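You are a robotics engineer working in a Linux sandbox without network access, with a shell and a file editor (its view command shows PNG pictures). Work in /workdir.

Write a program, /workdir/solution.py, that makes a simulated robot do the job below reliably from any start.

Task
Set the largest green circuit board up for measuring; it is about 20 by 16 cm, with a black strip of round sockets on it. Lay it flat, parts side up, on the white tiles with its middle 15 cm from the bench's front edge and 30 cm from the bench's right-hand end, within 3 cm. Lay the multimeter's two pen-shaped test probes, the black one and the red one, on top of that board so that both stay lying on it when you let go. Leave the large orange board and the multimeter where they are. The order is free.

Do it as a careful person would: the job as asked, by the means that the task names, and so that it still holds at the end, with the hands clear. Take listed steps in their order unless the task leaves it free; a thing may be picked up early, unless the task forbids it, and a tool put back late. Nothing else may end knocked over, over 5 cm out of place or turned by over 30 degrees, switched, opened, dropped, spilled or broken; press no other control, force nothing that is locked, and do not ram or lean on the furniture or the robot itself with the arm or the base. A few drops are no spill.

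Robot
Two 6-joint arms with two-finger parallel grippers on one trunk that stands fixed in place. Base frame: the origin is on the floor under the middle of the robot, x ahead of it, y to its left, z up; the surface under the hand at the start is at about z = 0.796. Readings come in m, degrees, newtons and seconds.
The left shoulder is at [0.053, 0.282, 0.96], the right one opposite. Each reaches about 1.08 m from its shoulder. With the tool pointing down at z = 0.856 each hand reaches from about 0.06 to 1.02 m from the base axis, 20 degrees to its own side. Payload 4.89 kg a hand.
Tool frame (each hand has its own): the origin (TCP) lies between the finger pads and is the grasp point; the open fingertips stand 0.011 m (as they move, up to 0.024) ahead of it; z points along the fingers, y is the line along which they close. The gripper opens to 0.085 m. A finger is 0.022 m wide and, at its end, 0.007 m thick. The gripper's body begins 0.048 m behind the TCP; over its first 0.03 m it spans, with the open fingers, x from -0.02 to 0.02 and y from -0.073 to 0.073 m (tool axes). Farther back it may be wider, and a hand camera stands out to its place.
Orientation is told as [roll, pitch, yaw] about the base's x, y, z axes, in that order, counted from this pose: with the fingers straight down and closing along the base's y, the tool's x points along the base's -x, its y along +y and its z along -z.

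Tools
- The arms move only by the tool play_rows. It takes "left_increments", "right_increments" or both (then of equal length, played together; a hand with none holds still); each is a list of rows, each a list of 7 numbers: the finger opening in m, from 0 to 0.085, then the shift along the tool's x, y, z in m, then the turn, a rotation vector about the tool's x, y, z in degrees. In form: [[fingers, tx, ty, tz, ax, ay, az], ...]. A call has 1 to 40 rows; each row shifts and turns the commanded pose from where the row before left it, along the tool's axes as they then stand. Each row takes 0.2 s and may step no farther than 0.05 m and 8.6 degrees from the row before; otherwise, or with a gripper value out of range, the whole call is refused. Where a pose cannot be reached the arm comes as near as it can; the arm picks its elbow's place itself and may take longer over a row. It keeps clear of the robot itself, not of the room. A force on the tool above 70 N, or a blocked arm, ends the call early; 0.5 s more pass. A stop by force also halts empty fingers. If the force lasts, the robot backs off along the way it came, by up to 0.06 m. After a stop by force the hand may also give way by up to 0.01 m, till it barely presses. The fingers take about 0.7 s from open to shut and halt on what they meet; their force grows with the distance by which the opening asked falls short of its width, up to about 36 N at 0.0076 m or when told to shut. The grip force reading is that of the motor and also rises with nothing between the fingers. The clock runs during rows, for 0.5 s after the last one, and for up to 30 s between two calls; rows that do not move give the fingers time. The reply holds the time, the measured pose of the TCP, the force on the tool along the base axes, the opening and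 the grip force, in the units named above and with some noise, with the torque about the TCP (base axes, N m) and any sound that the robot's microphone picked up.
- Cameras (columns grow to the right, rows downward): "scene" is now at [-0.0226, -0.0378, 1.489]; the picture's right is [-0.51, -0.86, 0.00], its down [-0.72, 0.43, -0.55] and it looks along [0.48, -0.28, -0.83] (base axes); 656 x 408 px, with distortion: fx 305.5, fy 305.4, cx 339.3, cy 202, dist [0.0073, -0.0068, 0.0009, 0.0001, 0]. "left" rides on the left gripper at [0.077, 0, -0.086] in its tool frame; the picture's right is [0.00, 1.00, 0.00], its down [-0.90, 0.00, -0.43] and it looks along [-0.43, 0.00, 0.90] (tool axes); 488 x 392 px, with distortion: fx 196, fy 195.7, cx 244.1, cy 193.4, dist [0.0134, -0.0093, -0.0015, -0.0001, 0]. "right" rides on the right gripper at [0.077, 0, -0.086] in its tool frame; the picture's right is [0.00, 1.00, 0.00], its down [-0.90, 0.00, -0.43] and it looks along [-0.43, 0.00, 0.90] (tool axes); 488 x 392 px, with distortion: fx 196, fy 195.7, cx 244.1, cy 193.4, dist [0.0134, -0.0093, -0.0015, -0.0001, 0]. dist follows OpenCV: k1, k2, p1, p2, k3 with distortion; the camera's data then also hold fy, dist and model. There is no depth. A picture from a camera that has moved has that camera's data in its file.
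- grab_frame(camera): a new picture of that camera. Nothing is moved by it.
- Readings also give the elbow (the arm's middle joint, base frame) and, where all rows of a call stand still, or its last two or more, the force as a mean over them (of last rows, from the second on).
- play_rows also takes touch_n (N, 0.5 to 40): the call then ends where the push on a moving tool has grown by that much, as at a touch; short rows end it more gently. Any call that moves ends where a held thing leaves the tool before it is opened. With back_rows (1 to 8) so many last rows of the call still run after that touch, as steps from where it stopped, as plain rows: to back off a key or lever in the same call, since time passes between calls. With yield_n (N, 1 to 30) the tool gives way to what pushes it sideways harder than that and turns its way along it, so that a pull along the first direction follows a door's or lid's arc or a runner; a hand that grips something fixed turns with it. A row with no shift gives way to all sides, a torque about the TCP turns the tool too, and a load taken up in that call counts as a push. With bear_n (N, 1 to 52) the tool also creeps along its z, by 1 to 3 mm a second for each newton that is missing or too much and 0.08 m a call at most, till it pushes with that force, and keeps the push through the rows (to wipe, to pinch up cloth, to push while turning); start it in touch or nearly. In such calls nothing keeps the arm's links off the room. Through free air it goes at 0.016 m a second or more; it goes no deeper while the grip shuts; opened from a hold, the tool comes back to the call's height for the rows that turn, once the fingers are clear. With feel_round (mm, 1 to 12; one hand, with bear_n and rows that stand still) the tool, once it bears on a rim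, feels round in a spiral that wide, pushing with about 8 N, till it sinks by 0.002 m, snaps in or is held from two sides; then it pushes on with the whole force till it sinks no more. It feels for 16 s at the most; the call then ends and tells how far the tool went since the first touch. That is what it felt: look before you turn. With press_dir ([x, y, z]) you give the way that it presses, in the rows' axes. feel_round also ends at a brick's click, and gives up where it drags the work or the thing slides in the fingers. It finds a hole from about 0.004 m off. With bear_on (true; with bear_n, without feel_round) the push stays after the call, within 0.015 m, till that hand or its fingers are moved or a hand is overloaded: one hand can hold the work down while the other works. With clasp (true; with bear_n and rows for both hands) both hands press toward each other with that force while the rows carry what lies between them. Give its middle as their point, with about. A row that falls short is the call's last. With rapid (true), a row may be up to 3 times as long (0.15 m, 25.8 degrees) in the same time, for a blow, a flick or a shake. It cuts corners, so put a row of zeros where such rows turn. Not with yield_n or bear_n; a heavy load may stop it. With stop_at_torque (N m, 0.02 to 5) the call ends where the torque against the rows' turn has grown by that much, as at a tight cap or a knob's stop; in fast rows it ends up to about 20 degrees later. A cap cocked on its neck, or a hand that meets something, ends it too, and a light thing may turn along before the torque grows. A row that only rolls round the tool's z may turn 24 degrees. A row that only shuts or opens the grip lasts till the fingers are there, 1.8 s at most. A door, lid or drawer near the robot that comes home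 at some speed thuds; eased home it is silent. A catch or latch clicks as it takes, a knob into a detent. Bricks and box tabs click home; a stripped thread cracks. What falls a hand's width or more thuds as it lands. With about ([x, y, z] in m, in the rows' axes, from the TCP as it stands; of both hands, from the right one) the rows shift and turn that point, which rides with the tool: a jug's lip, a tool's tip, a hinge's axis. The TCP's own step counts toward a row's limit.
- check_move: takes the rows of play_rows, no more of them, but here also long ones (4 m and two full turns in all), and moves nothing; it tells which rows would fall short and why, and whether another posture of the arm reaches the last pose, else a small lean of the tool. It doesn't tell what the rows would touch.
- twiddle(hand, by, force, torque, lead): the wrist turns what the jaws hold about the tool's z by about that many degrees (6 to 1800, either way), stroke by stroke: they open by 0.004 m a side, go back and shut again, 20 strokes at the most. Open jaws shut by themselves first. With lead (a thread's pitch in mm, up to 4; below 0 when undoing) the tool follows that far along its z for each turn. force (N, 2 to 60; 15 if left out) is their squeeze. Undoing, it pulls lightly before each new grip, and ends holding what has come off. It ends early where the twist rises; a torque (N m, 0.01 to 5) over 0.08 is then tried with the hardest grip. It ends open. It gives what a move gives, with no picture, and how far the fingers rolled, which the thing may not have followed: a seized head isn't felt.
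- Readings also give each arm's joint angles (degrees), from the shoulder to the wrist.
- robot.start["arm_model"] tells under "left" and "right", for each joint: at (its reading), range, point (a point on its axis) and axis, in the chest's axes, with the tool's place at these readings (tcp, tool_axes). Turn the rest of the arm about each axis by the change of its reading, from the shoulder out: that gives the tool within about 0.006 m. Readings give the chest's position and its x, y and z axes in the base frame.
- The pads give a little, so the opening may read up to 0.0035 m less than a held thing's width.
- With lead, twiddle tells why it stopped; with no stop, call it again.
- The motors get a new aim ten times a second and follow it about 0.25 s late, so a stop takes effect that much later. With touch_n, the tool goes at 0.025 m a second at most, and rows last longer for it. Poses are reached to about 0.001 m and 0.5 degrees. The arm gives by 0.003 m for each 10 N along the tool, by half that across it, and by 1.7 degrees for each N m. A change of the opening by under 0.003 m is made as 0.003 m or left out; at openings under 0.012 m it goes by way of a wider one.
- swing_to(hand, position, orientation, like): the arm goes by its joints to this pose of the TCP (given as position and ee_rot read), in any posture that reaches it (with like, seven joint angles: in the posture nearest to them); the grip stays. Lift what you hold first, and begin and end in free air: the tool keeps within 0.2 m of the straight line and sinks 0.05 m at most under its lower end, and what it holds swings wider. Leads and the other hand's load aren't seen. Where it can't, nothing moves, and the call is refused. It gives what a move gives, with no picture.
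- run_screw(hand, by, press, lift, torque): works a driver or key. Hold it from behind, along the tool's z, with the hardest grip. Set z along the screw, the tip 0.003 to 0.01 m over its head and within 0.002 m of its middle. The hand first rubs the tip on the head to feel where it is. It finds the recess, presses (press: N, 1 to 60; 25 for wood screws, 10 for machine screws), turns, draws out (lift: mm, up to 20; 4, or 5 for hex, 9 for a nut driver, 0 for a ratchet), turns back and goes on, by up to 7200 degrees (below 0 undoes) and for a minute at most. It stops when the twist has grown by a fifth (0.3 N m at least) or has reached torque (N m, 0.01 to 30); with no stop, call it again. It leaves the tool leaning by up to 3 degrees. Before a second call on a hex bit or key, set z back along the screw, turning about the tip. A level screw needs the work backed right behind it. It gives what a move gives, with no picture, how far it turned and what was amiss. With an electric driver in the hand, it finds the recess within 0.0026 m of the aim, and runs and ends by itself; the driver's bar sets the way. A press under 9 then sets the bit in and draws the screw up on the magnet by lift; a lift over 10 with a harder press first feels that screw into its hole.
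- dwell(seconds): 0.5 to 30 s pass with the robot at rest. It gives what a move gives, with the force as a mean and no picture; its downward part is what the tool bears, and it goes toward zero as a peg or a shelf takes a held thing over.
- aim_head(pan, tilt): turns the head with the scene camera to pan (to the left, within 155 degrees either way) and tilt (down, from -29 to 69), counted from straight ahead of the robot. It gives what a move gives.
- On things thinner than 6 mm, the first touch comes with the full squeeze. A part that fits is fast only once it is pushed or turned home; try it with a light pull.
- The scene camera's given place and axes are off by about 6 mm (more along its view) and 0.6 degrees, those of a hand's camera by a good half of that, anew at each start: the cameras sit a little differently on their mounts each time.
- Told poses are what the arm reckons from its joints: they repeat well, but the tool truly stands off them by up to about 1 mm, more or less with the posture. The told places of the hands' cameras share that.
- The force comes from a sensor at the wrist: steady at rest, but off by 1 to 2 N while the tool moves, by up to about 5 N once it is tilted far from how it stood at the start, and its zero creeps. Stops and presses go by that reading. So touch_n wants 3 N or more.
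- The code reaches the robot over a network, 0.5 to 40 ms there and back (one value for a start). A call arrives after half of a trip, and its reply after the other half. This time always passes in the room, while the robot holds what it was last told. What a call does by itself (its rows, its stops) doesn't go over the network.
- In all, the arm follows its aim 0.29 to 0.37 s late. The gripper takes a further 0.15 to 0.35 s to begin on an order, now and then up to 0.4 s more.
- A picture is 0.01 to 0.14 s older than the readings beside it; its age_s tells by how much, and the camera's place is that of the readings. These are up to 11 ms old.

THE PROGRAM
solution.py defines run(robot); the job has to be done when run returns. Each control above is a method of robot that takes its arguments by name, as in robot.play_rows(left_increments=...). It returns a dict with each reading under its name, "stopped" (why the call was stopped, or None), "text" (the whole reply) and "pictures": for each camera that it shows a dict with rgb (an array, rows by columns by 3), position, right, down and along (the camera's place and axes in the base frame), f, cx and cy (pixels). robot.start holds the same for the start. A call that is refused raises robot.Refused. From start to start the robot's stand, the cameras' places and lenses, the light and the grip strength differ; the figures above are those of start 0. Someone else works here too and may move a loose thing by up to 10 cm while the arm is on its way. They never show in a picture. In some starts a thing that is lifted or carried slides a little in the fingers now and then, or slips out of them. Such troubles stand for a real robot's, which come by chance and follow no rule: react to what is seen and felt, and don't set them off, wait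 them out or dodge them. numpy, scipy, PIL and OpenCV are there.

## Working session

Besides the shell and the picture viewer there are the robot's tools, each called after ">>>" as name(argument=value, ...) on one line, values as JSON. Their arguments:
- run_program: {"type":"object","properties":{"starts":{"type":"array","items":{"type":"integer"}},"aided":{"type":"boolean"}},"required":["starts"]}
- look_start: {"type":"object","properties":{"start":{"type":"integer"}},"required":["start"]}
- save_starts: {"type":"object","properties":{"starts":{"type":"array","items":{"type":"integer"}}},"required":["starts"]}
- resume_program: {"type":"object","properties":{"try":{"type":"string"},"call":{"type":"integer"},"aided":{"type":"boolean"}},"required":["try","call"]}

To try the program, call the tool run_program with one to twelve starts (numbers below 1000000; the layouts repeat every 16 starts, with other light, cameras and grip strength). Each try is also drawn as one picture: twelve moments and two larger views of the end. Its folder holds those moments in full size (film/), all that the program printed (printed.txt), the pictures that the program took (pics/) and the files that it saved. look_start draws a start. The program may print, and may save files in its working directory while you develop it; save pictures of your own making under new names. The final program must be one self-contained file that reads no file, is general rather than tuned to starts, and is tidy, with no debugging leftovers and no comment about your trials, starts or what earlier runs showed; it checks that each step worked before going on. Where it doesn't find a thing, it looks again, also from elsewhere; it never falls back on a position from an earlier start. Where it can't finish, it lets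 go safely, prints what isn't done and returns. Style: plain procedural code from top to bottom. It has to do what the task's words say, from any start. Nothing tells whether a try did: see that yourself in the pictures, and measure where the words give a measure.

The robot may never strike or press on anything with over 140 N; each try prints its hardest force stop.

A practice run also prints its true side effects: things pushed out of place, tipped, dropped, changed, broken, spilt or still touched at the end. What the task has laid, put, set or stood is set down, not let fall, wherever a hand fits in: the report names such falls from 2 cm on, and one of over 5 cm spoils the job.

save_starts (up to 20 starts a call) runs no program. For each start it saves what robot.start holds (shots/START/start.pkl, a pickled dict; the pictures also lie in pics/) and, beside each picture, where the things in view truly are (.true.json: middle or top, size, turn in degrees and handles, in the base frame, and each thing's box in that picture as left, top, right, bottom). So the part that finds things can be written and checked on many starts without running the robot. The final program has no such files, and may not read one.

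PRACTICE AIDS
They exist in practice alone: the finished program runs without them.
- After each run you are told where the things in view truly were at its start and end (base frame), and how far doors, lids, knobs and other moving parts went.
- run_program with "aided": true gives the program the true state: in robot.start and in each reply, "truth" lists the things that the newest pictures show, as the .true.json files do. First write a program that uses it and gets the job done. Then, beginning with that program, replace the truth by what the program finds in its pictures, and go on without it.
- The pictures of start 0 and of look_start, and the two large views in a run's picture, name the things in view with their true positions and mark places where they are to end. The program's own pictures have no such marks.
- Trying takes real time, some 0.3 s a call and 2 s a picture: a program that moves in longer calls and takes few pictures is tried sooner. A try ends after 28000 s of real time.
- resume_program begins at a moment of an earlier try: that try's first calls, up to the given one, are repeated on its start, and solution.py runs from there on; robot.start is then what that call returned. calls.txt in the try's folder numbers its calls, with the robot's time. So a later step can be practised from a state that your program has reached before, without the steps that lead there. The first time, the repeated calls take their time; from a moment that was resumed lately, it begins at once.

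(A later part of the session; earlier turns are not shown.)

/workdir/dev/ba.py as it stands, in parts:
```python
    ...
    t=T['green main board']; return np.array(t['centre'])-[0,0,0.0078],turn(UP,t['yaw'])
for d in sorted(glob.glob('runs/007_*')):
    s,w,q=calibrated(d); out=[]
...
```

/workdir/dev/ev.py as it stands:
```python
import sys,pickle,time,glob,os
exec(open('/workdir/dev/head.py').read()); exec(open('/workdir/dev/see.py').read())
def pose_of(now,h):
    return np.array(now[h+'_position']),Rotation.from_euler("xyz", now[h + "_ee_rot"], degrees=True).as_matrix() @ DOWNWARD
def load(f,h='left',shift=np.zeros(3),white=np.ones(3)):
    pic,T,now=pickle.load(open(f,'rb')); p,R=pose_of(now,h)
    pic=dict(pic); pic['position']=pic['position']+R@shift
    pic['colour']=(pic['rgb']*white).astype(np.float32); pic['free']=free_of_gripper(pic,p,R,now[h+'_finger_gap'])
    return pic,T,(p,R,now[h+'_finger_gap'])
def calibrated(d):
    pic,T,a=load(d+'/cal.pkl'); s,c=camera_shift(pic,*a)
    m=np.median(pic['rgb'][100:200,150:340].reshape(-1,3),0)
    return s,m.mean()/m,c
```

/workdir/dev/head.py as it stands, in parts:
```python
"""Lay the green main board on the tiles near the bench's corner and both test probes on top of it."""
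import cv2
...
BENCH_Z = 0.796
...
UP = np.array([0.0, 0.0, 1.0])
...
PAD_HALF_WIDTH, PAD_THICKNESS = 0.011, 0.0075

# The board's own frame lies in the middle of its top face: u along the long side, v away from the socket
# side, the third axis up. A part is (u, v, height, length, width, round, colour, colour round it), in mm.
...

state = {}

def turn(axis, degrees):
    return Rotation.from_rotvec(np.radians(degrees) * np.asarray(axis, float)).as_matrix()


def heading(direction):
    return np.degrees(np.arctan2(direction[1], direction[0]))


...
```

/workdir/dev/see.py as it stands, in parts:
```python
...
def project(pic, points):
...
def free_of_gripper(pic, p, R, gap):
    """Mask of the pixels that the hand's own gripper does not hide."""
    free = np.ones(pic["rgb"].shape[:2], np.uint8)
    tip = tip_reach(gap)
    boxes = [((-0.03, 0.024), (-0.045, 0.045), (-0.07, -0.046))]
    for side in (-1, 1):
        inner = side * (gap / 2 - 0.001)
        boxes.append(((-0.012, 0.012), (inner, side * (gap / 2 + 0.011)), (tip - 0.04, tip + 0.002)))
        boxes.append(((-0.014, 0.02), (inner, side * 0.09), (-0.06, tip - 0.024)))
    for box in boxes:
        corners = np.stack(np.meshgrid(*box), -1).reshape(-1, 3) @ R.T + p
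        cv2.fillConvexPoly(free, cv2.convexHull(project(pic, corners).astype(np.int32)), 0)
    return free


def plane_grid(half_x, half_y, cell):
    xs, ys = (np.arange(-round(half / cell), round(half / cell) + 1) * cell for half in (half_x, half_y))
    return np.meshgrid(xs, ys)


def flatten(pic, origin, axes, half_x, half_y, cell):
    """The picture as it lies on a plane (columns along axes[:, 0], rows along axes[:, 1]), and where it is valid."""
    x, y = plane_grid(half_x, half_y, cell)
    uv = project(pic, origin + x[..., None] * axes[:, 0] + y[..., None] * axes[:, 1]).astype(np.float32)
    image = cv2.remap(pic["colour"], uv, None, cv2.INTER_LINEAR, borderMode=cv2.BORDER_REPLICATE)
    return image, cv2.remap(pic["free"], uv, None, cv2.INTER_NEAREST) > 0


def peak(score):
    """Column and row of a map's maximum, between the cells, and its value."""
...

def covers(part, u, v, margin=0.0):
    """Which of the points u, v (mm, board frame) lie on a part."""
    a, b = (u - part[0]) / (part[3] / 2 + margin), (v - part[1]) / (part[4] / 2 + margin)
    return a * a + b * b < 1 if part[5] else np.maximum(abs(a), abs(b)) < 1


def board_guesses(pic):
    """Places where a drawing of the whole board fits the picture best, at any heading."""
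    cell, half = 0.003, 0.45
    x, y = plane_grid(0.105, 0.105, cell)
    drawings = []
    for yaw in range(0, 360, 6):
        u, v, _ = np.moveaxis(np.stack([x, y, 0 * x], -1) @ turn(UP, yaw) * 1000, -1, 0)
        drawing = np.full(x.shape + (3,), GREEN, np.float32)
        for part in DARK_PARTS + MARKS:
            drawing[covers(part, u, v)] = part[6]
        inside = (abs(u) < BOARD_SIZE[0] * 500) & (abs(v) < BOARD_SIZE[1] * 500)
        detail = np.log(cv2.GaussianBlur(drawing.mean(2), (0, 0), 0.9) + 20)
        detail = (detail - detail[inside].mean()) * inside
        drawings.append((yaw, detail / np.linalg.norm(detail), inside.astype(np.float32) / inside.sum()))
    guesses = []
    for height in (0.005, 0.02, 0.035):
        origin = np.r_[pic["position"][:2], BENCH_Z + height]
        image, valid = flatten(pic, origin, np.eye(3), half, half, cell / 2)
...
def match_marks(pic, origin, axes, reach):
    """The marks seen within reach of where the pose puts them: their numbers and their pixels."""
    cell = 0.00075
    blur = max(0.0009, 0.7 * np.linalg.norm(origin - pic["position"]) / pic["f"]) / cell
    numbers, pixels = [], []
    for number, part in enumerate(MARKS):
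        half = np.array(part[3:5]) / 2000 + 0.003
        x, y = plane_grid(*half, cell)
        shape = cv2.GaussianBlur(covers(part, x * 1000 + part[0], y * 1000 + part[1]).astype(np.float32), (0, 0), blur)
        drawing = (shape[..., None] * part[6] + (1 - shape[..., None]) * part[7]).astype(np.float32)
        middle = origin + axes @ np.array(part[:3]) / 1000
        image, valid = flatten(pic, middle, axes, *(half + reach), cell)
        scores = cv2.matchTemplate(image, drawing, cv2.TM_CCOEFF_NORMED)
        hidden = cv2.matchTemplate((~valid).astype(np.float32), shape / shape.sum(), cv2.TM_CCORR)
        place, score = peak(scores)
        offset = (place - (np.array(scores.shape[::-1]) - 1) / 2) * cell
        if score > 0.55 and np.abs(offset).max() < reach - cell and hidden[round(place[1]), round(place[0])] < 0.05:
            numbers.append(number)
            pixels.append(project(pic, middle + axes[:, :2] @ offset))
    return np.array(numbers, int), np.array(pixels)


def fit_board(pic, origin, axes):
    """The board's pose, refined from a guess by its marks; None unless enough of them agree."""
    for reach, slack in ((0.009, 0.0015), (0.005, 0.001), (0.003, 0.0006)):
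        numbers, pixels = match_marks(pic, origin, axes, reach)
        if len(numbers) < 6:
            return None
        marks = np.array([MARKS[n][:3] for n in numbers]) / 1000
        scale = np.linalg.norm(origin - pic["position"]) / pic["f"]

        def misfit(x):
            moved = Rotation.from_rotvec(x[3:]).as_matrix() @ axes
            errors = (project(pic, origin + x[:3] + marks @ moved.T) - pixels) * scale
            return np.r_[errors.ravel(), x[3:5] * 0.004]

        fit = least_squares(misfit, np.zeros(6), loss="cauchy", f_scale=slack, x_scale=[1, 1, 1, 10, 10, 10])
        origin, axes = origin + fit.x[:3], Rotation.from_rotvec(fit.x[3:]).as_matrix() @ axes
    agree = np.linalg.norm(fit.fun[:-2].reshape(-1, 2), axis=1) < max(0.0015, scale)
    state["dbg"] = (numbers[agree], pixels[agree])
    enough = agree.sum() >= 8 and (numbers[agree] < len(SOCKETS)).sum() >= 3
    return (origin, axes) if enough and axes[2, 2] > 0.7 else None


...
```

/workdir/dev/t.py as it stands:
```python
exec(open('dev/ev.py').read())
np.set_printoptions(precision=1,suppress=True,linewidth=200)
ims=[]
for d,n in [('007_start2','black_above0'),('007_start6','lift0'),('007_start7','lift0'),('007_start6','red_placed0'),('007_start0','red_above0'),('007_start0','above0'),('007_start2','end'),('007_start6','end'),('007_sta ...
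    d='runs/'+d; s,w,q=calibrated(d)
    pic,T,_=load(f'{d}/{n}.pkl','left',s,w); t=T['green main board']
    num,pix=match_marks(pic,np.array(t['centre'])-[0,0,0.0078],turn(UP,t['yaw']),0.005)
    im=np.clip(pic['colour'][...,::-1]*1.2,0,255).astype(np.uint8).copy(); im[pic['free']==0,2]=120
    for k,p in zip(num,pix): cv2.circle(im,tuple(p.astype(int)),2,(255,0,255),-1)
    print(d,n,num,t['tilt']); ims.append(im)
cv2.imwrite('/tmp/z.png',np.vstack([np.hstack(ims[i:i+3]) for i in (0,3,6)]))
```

View /tmp/z.png

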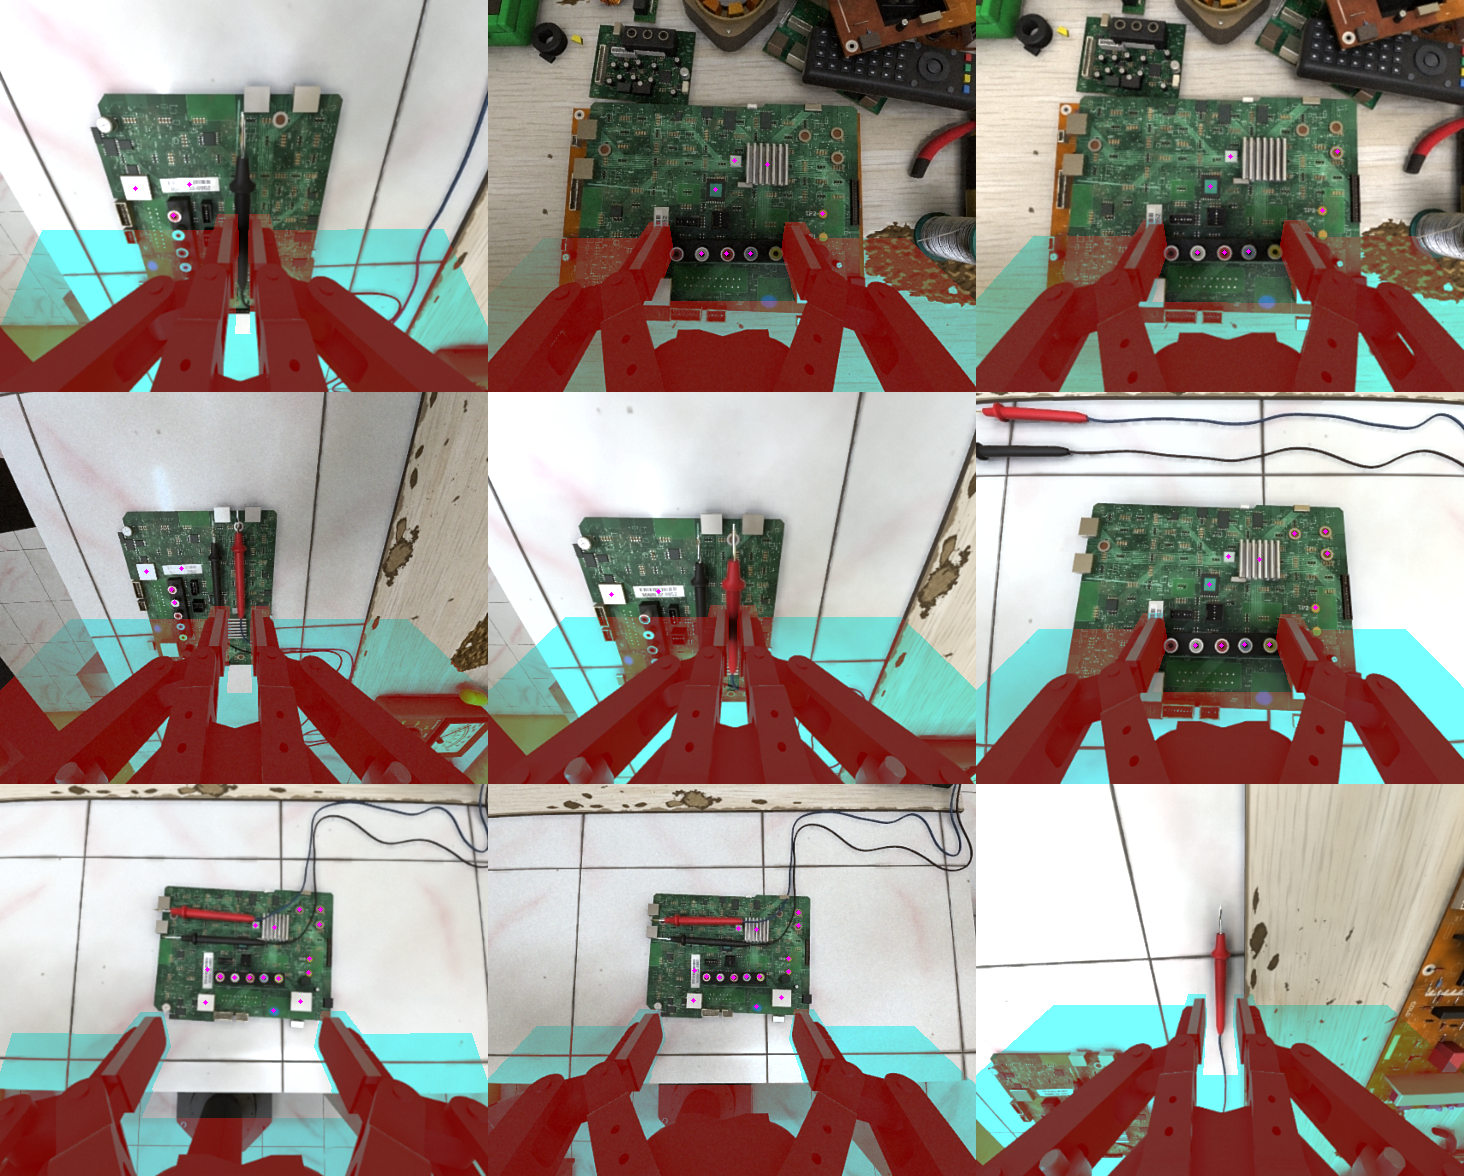

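```bash
cd /workdir; python3 - <<'E'
s=open('dev/head.py').read()
a=s.index("# The board's own frame"); b=s.index("state = {}")
s=s[:a]+'''# The board's own frame lies in the middle of its top face: u along the long side, v away from the socket side,
# the third axis up. A part is (u, v, height, length, width, round, colour, its centre's colour, colour round it), in mm.
BOARD_SIZE, BOARD_THICKNESS = np.array([0.194, 0.150]), 0.0016
GREEN, BLACK, METAL = (55, 105, 70), (28, 28, 28), (190, 185, 180)
COPPER, GOLD, TEAL, BLUE = (125, 80, 55), (205, 170, 85), (75, 170, 150), (50, 130, 200)
SOCKETS = [(-23.6, -27.4, 15.9, 8.8, 8.8, True, (175, 110, 110), (100, 30, 35), BLACK),
           (-8.6, -26.9, 15.9, 8.8, 8.8, True, METAL, (110, 105, 100), BLACK),
           (7.1, -26.4, 15.9, 8.8, 8.8, True, (175, 110, 110), (100, 30, 35), BLACK),
           (21.3, -25.7, 15.9, 8.8, 8.8, True, (130, 140, 155), (55, 70, 90), BLACK),
           (36.5, -25.1, 15.9, 8.8, 8.8, True, (170, 160, 95), (95, 85, 20), BLACK)]
MARKS = SOCKETS + [(-40.4, -18.9, 0.0, 11.0, 40.0, False, METAL, (160, 160, 160), GREEN),
                   (31.9, 32.3, 6.7, 28.8, 28.8, False, METAL, METAL, GREEN),
                   (-3.0, 14.0, 1.4, 8.5, 9.5, False, TEAL, TEAL, BLACK),
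                   (10.0, 35.2, 1.2, 7.5, 7.5, False, METAL, METAL, GREEN),
                   (36.1, -59.6, 0.0, 11.0, 8.5, True, BLUE, BLUE, GREEN),
                   (73.0, 0.0, 0.0, 6.0, 6.0, True, GOLD, GOLD, GREEN),
                   (73.0, -16.0, 0.0, 6.0, 6.0, True, GOLD, GOLD, GREEN),
                   (-83.5, 41.0, 0.0, 9.0, 9.0, True, METAL, COPPER, GREEN),
                   (59.7, 55.7, 0.0, 9.0, 9.0, True, METAL, COPPER, GREEN),
                   (83.1, 57.8, 0.0, 9.0, 9.0, True, METAL, COPPER, GREEN),
                   (83.4, 40.8, 0.0, 9.0, 9.0, True, METAL, COPPER, GREEN),
                   (-39.0, -55.0, 3.8, 17.6, 17.6, False, METAL, METAL, GREEN),
                   (63.4, -47.7, 7.0, 22.0, 19.7, False, METAL, METAL, GREEN)]
DARK_PARTS = [(6.6, -26.3, 8.0, 75.0, 17.0, False, BLACK, BLACK, GREEN),
              (-20.2, -8.1, 8.0, 14.4, 6.7, False, BLACK, BLACK, GREEN),
              (1.8, -5.8, 8.0, 10.5, 11.5, False, BLACK, BLACK, GREEN),
              (65.0, -24.4, 12.0, 10.0, 10.0, True, BLACK, BLACK, GREEN)]
STRIP_MIDDLE, STRIP_TURN, STRIP_LENGTH = np.array([0.0066, -0.0263, 0.0]), 2.3, 0.076

# A probe's plastic handle as radius over length (mm), from the lead's end over the finger guard to the needle.
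HANDLE_SHAPE = np.array([(-46.5, 2.0), (-38, 4.0), (27, 4.7), (30, 7.0), (32, 7.0), (35, 3.8), (46.5, 2.8)]).T
HANDLE_HALF, HANDLE_WIDTH, HANDLE_HEIGHT = 0.0465, 0.009, 0.0055
# Flat stretches of the board with room for a probe and the fingers: u, v (m) and the needle's heading.
PROBE_BEDS = [(-0.031, 0.016, 195.0), (-0.012, 0.051, 190.0), (-0.066, 0.008, 270.0), (0.075, 0.027, 270.0)]

'''+s[b:]
open('dev/head.py','w').write(s)

s=open('dev/see.py').read()
a=s.index("    boxes = [(("); b=s.index("    return free")
s=s[:a]+'''    pieces = [[(0.03, -0.04, 0.04, -0.052), (0.03, -0.04, 0.04, -0.07)]]
    for side in (-1, 1):
        inner, outer = side * (gap / 2 - 0.0005), side * (gap / 2 + PAD_THICKNESS + 0.001)
        pieces.append([(0.012, inner, outer, tip + 0.001), (0.012, inner, outer, tip - 0.04)])
        pieces.append([(0.009, inner, outer + side * 0.005, tip - 0.011), (0.012, inner, side * 0.07, -0.05),
                       (0.022, inner, side * 0.075, -0.065)])
    for piece in pieces:
        corners = np.array([(s * x, y, z) for x, y0, y1, z in piece for y in (y0, y1) for s in (-1, 1)])
        cv2.fillConvexPoly(free, cv2.convexHull(project(pic, corners @ R.T + p).round().astype(np.int32)), 0)
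'''+s[b:]
s=s.replace('''def covers(part, u, v, margin=0.0):
    """Which of the points u, v (mm, board frame) lie on a part."""
    a, b = (u - part[0]) / (part[3] / 2 + margin), (v - part[1]) / (part[4] / 2 + margin)
    return a * a + b * b < 1 if part[5] else np.maximum(abs(a), abs(b)) < 1
''','''def spread_on(part, u, v):
    """How far out on a part the points u, v (mm, board frame) lie: 0 in its middle, 1 on its rim."""
    a, b = (u - part[0]) / (part[3] / 2), (v - part[1]) / (part[4] / 2)
    return np.hypot(a, b) if part[5] else np.maximum(abs(a), abs(b))
''')
s=s.replace("drawing[covers(part, u, v)] = part[6]","drawing[spread_on(part, u, v) < 1] = part[6]")
a=s.index("        shape = cv2.GaussianBlur(covers"); b=s.index("        middle = origin + axes @ np.array(part[:3])")
s=s[:a]+'''        out = spread_on(part, x * 1000 + part[0], y * 1000 + part[1])[..., None]
        drawing = np.where(out < 0.55, part[7], np.where(out < 1, part[6], part[8])).astype(np.float32)
        drawing, shape = cv2.GaussianBlur(drawing, (0, 0), blur), (out[..., 0] < 1).astype(np.float32)
'''+s[b:]
s=s.replace("def fit_board(pic, origin, axes):","def fit_board(pic, origin, axes, needed=8):").replace("if len(numbers) < 6:","if len(numbers) < needed:")
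s=s.replace("enough = agree.sum() >= 8 and (numbers[agree] < len(SOCKETS)).sum() >= 3","enough = agree.sum() >= needed and (numbers[agree] < len(SOCKETS)).sum() >= 2")
s+='''# ---------------------------------------------------------------- the probes

def probe_likeness(image, colour):
    red, green, blue = np.moveaxis(np.log(image + 12), -1, 0)
    if colour == "red":
        return red - green - 0.7 * abs(green - blue)
    return -np.maximum(np.maximum(red, green), blue)


def disc(cells):
    return cv2.getStructuringElement(cv2.MORPH_ELLIPSE, (cells, cells))


def probe_guesses(pic, colour, middle, half, board):
    """Places and headings of bars of a probe's colour and size near a point of the bench."""
    cell = 0.0015
    image, valid = flatten(pic, middle, np.eye(3), half, half, cell)
    likeness = cv2.GaussianBlur(probe_likeness(image, colour), (0, 0), 0.6)
    bars = cv2.morphologyEx(likeness, cv2.MORPH_OPEN, disc(3)) - cv2.morphologyEx(likeness, cv2.MORPH_OPEN, disc(13))
    bars = np.clip(bars / 0.5, 0, 1) * valid
    if board is not None and colour == "black":
        x, y = plane_grid(half, half, cell)
        u, v, _ = np.moveaxis((np.stack([x, y, 0 * x], -1) + middle - board[0]) @ board[1] * 1000, -1, 0)
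        for part in DARK_PARTS:
            bars[spread_on(part, u, v) < 1.2] *= 0.3
    x, y = plane_grid(0.063, 0.063, cell)
    guesses = []
    for yaw in range(0, 180, 4):
        along, across, _ = np.abs(np.moveaxis(np.stack([x, y, 0 * x], -1) @ turn(UP, yaw), -1, 0))
        body = (along < HANDLE_HALF - 0.004) & (across < 0.0022)
        flanks = (along < HANDLE_HALF) & (abs(across - 0.011) < 0.002)
        ends = (abs(along - HANDLE_HALF - 0.01) < 0.006) & (across < 0.0022)
        kernel = body / body.sum() - 0.7 * flanks / flanks.sum() - 0.5 * ends / ends.sum()
        place, score = peak(cv2.filter2D(bars.astype(np.float32), -1, kernel.astype(np.float32)))
        guesses.append((score, middle + np.r_[(place - (len(bars) - 1) / 2) * cell, 0.0], yaw))
    distinct = []
    for score, place, yaw in sorted(guesses, key=lambda g: -g[0]):
        if score > 0.35 and all(np.linalg.norm(place - other) > 0.02 for other, _ in distinct):
            distinct.append((place, yaw))
            state.setdefault("dbg2", []).append(round(float(score), 2))
    return distinct[:3]


def fit_probe(pic, colour, middle, yaw):
    """How well a handle's outline fits near a guess, with its refined middle and the needle's heading."""
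    likeness = probe_likeness(cv2.GaussianBlur(pic["colour"], (0, 0), 0.6), colour)
    along, across = plane_grid(0.056, 0.011, 0.001)
    outline = abs(across) * 1000 < np.interp(along * 1000, *HANDLE_SHAPE, left=1.0, right=0.4)
    blur = max(0.8, 800 * np.linalg.norm(middle - pic["position"]) / pic["f"])
    outline = cv2.GaussianBlur(outline.astype(np.float32), (0, 0), blur).ravel()
    points = np.stack([along.ravel(), across.ravel(), 0 * along.ravel()], -1)

    def samples(x):
        uv = project(pic, middle + np.r_[x[:2] / 1000, 0.0] + points @ turn(UP, x[2]).T).T[::-1]
        return map_coordinates(likeness, uv, order=1), map_coordinates(pic["free"], uv, order=0) > 0

    values, seen = samples(np.array([0.0, 0.0, yaw]))
    if seen[outline > 0.5].mean() < 0.75 or seen[outline < 0.1].mean() < 0.4:
        return 0.0, middle, yaw
    inside = np.median(values[seen & (outline > 0.5)])
    around = min(np.percentile(values[seen & (outline < 0.1)], 70), inside - 0.3)

    def mismatch(x):
        return -np.corrcoef(np.clip(samples(x)[0], around, inside)[seen], outline[seen])[0, 1]

    simplex = np.array([0.0, 0.0, yaw]) + 2.0 * np.vstack([np.zeros(3), np.eye(3)])
    best = minimize(mismatch, simplex[0], method="Nelder-Mead", options={"initial_simplex": simplex, "xatol": 0.05})
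    return -best.fun, middle + np.r_[best.x[:2] / 1000, 0.0], best.x[2]


def see_probe(pic, colour, near, half, board):
    """The middle of a probe's handle and its needle's heading, or None; it is sought within half of near."""
    middle = np.r_[near[:2], BENCH_Z + HANDLE_HEIGHT]
    fits = [fit_probe(pic, colour, place, yaw + flip)
            for place, yaw in probe_guesses(pic, colour, middle, half, board) for flip in (0, 180)]
    best = max(fits, key=lambda fit: fit[0], default=(0.0,))
    state["dbg"] = [round(float(f[0]), 2) for f in fits]
    return best[1:] if best[0] > 0.7 else None


'''
open('dev/see.py','w').write(s)
E
python3 dev/t.py; cat > dev/t2.py <<'E'
exec(open('dev/ev.py').read())
np.set_printoptions(precision=1,suppress=True,linewidth=200)
for d in sorted(glob.glob('runs/007_*')):
    s,w,q=calibrated(d)
    for c in ('black','red'):
      out=[]
      for n in ['over','placed0',c+'_near0',c+'_hover0','end']:
        pic,T,_=load(f'{d}/{n}.pkl','left',s,w) if os.path.exists(f'{d}/{n}.pkl') else load(f'{d}/placed1.pkl','left',s,w)
        t=T.get('green main board'); B=t and (np.array(t['centre'])-[0,0,0.0078],turn(UP,t['yaw']))
        tp=T.get(c+' test probe'); state['dbg2']=[]
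        if not tp: continue
        A=turn(UP,tp['yaw']); g=np.array(tp['centre'])-0.0095*A[:,0]
        t0=time.time(); b=see_probe(pic,c,g,0.12 if 'hover' in n else 0.3,B)
        out.append(f"{n[-6:]} {None if b is None else ((b[0]-g)@A*1e3)[:2]} {b and round((b[1]-tp['yaw']+180)%360-180)} {state['dbg2'][:2]} {state['dbg'][:3]}")
      print(d[-1],c,'|'.join(out).replace(', ',','))
print(time.time()-t0)
E
python3 dev/t2.py
```

```text
runs/007_start2 black_above0 [ 0  1  5 12 16] 0
runs/007_start6 lift0 [ 1  2  3  4  6  7  8  9 10 11 12 13 14 15] 1
runs/007_start7 lift0 [ 1  2  3  7  8  9 10 11 12 13 14 15] 1
runs/007_start6 red_placed0 [ 0  1  2  3  5  9 15 16] 0
runs/007_start0 red_above0 [ 0  1  5 16] 0
runs/007_start0 above0 [ 1  2  3  4  6  7  8 10 11 12 13 14 15] 6
runs/007_start2 end [ 0  1  2  3  4  5  6  8  9 10 11 13 14 15 16 17] 0
runs/007_start6 end [ 0  1  2  3  4  5  6  8  9 10 11 13 14 15 16 17] 0
runs/007_start9 red_hover0 [] 0
0 black over [-0.9 -0.9] 0 [0.86,0.84] [0.73,0.72,0.97]|laced0 [-1.  -0.2] -2 [0.88,0.66] [0.94,0.93,0.71]|_near0 [-1.2  0.3] -1 [0.87,0.84] [0.74,0.74,0.95]|hover0 [-1.2  0. ] -1 [0.84,0.41] [0.92,0.88,0.41]|end [ 253.3 -154.9] -176 [0.78,0.7] [0.76,0.76,0.73]
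0 red over [-0.7 -0.3] 0 [0.99,0.74] [0.98,0.97,0.64]|laced0 [ 0.1 -0.2] -3 [0.99,0.42] [0.96,0.94,0.81]|_near0 [-1.6  0.9] 0 [0.99,0.46] [0.98,0.95,0.83]|hover0 [-1.5  0.5] 0 [0.99,0.46] [0.97,0.94,0.82]|end [ 0.1 -2.7] 1 [0.89,0.52] [0.97,0.95,0.88]
2 black over [ 0.6 -1.3] 0 [0.89,0.87] [0.77,0.76,0.97]|laced0 [-1.6 -0.5] -3 [0.86,0.6] [0.94,0.93,0.68]|_near0 [0.7 0.4] -1 [0.87,0.71] [0.94,0.92,0.77]|hover0 [1.1 0.5] -1 [0.86,0.41] [0.92,0.89,0.37]|end [-120.7 -172.6] -180 [0.79,0.69] [0.75,0.75,0.7]
2 red over [ 0.3 -0.7] 0 [0.99,0.76] [0.98,0.97,0.63]|laced0 [-0.9 -0.5] -3 [0.99,0.42] [0.96,0.95,0.77]|_near0 [0.2 1.1] 0 [0.99,0.46] [0.97,0.95,0.84]|hover0 [0.4 1.1] 0 [0.99,0.46] [0.97,0.94,0.83]|end [ 0.3 -2.2] 0 [0.89,0.42] [0.97,0.95,0.68]
3 black over [ 0.5 -3.2] 0 [0.85,0.83] [0.98,0.96,0.77]|laced0 [ 1.6 -1.6] -2 [0.86,0.57] [0.96,0.95,0.68]|_near0 [2.5 0.1] 0 [0.85,0.77] [0.95,0.92,0.67]|hover0 [ 2.4 -0. ] 0 [0.84,0.46] [0.9,0.88,0.73]|end [ 1.3 -2.4] -1 [0.78,0.69] [0.8,0.81,0.94]
3 red over [ 0.7 -2.5] 0 [0.98,0.82] [0.99,0.97,0.64]|laced0 [ 2.4 -2.1] -3 [0.99,0.41] [0.97,0.95,0.72]|_near0 [1.6 0.9] 0 [0.99,0.47] [0.96,0.94,0.86]|hover0 [1.6 0.5] 0 [0.98,0.46] [0.96,0.93,0.83]|end [ 1. -4.] 0 [0.91,0.44] [0.97,0.96,0.63]
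6 black over [-0.8 -2.6] 0 [0.88,0.86] [0.73,0.73,0.97]|laced0 [-0.6  0.3] -2 [0.85,0.62] [0.94,0.92,0.69]|_near0 [1.5 1.1] 0 [0.86,0.78] [0.93,0.91,0.66]|hover0 [1.4 1.1] 0 [0.83,0.46] [0.91,0.88,0.77]|end [ 248.7 -150.6] -176 [0.76,0.73] [0.74,0.74,0.77]
6 red over [-0.9 -2.2] 0 [0.99,0.62] [0.99,0.97,0.64]|laced0 [0.9 0.1] -2 [0.98,0.43] [0.96,0.95,0.81]|_near0 [0.9 1.4] 0 [0.99,0.47] [0.97,0.94,0.85]|hover0 [0.7 1.4] 0 [0.97,0.47] [0.96,0.93,0.8]|end [ 1.  -2.2] 1 [0.87,0.44] [0.98,0.96,0.71]
7 black over [ 1.4 -3.1] 0 [0.87,0.85] [0.96,0.94,0.75]|laced0 [ 0.9 -2. ] -2 [0.87,0.6] [0.95,0.93,0.67]|_near0 [ 3.1 -0.3] 0 [0.87,0.71] [0.95,0.93,0.0]|hover0 [ 2.7 -0.2] 0 [0.84,0.44] [0.91,0.89,0.8]|end [ 253.1 -155.5] -176 [0.72,0.68] [0.81,0.81,0.81]
7 red over [ 1.3 -2.8] -1 [0.99,0.77] [0.98,0.97,0.65]|laced0 [ 2.2 -2.5] -3 [0.98,0.42] [0.96,0.95,0.71]|_near0 [2.2 0.4] 0 [0.98,0.47] [0.97,0.95,0.86]|hover0 [2.3 0.6] 0 [0.98,0.46] [0.96,0.93,0.83]|end [ 1.4 -4.8] 1 [0.88,0.46] [0.98,0.96,0.67]
9 black over [-0.2 -2.4] 0 [0.87,0.86] [0.97,0.96,0.74]|laced0 [ 1.6 -1.3] -2 [0.86,0.62] [0.95,0.93,0.68]|_near0 [ 0.8 -0.2] 0 [0.87,0.85] [0.95,0.92,0.74]|hover0 [ 1.1 -0.3] 0 [0.85,0.43] [0.92,0.89,0.41]|end [ 254.7 -152.9] -176 [0.78,0.73] [0.76,0.76,0.75]
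9 red over [-0.2 -2. ] 0 [0.99,0.77] [0.99,0.97,0.64]|laced0 [ 2.4 -1.5] -2 [0.99,0.43] [0.96,0.95,0.73]|_near0 [0.7 0.5] 0 [0.99,0.47] [0.98,0.95,0.86]|hover0 [0.3 0.2] 0 [0.99,0.47] [0.97,0.94,0.83]|end [ 1.6 -3.4] 1 [0.88,0.5] [0.97,0.95,0.8]
0.5752785205841064
```

View /tmp/z.png

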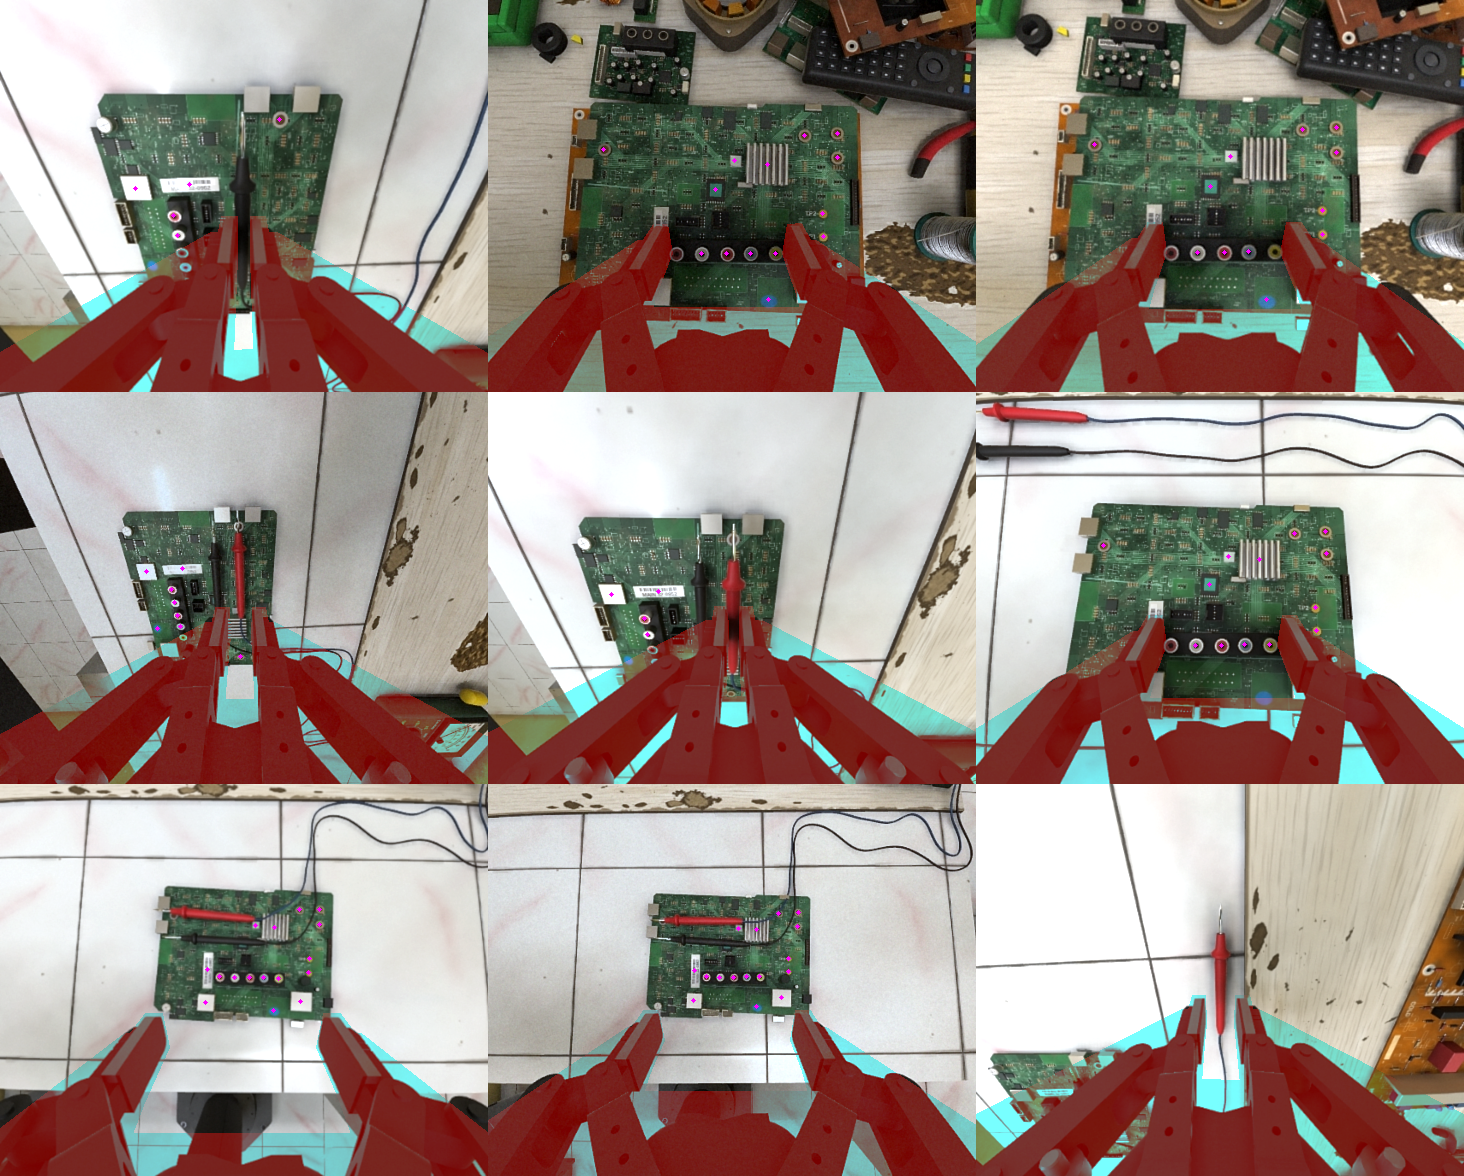

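```bash
cd /workdir; ls; ls dev runs; cat dev/head.py
```

```text
dev
pics
runs
shots
solution.py
start0
tab.py
dev:
H.npy
ba.py
base.py
cal.py
cam.py
ev.py
head.py
hm.py
kin.py
mont.py
motion.py
see.py
t.py
t2.py

runs:
002_start4
003_start5
004_start5
005_start1
006_start1
007_start0
007_start2
007_start3
007_start6
007_start7
007_start9
"""Lay the green main board on the tiles near the bench's corner and both test probes on top of it."""
import cv2
import numpy as np
from scipy.ndimage import map_coordinates
from scipy.optimize import least_squares, minimize
from scipy.spatial.transform import Rotation

BENCH_Z = 0.796
FROM_FRONT, FROM_RIGHT = 0.15, 0.30
UP = np.array([0.0, 0.0, 1.0])
DOWNWARD = np.diag([-1.0, 1.0, -1.0])

OPEN, PROBE_OPEN, PROBE_RELEASE = 0.085, 0.021, 0.016
PAD_HALF_WIDTH, PAD_THICKNESS = 0.011, 0.0075

# The board's own frame lies in the middle of its top face: u along the long side, v away from the socket side,
# the third axis up. A part is (u, v, height, length, width, round, colour, its centre's colour, colour round it), in mm.
BOARD_SIZE, BOARD_THICKNESS = np.array([0.194, 0.150]), 0.0016
GREEN, BLACK, METAL = (55, 105, 70), (28, 28, 28), (190, 185, 180)
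COPPER, GOLD, TEAL, BLUE = (125, 80, 55), (205, 170, 85), (75, 170, 150), (50, 130, 200)
SOCKETS = [(-23.6, -27.4, 15.9, 8.8, 8.8, True, (175, 110, 110), (100, 30, 35), BLACK),
           (-8.6, -26.9, 15.9, 8.8, 8.8, True, METAL, (110, 105, 100), BLACK),
           (7.1, -26.4, 15.9, 8.8, 8.8, True, (175, 110, 110), (100, 30, 35), BLACK),
           (21.3, -25.7, 15.9, 8.8, 8.8, True, (130, 140, 155), (55, 70, 90), BLACK),
           (36.5, -25.1, 15.9, 8.8, 8.8, True, (170, 160, 95), (95, 85, 20), BLACK)]
MARKS = SOCKETS + [(-40.4, -18.9, 0.0, 11.0, 40.0, False, METAL, (160, 160, 160), GREEN),
                   (31.9, 32.3, 6.7, 28.8, 28.8, False, METAL, METAL, GREEN),
                   (-3.0, 14.0, 1.4, 8.5, 9.5, False, TEAL, TEAL, BLACK),
                   (10.0, 35.2, 1.2, 7.5, 7.5, False, METAL, METAL, GREEN),
                   (36.1, -59.6, 0.0, 11.0, 8.5, True, BLUE, BLUE, GREEN),
                   (73.0, 0.0, 0.0, 6.0, 6.0, True, GOLD, GOLD, GREEN),
                   (73.0, -16.0, 0.0, 6.0, 6.0, True, GOLD, GOLD, GREEN),
                   (-83.5, 41.0, 0.0, 9.0, 9.0, True, METAL, COPPER, GREEN),
                   (59.7, 55.7, 0.0, 9.0, 9.0, True, METAL, COPPER, GREEN),
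                   (83.1, 57.8, 0.0, 9.0, 9.0, True, METAL, COPPER, GREEN),
                   (83.4, 40.8, 0.0, 9.0, 9.0, True, METAL, COPPER, GREEN),
                   (-39.0, -55.0, 3.8, 17.6, 17.6, False, METAL, METAL, GREEN),
                   (63.4, -47.7, 7.0, 22.0, 19.7, False, METAL, METAL, GREEN)]
DARK_PARTS = [(6.6, -26.3, 8.0, 75.0, 17.0, False, BLACK, BLACK, GREEN),
              (-20.2, -8.1, 8.0, 14.4, 6.7, False, BLACK, BLACK, GREEN),
              (1.8, -5.8, 8.0, 10.5, 11.5, False, BLACK, BLACK, GREEN),
              (65.0, -24.4, 12.0, 10.0, 10.0, True, BLACK, BLACK, GREEN)]
STRIP_MIDDLE, STRIP_TURN, STRIP_LENGTH = np.array([0.0066, -0.0263, 0.0]), 2.3, 0.076

# A probe's plastic handle as radius over length (mm), from the lead's end over the finger guard to the needle.
HANDLE_SHAPE = np.array([(-46.5, 2.0), (-38, 4.0), (27, 4.7), (30, 7.0), (32, 7.0), (35, 3.8), (46.5, 2.8)]).T
HANDLE_HALF, HANDLE_WIDTH, HANDLE_HEIGHT = 0.0465, 0.009, 0.0055
# Flat stretches of the board with room for a probe and the fingers: u, v (m) and the needle's heading.
PROBE_BEDS = [(-0.031, 0.016, 195.0), (-0.012, 0.051, 190.0), (-0.066, 0.008, 270.0), (0.075, 0.027, 270.0)]

state = {}


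def turn(axis, degrees):
    return Rotation.from_rotvec(np.radians(degrees) * np.asarray(axis, float)).as_matrix()


def heading(direction):
    return np.degrees(np.arctan2(direction[1], direction[0]))


def tip_reach(gap):
    """How far the fingertips stand ahead of the TCP: they swing forward as they shut."""
    return 0.024 - 0.013 * (gap / OPEN) ** 2.5
```

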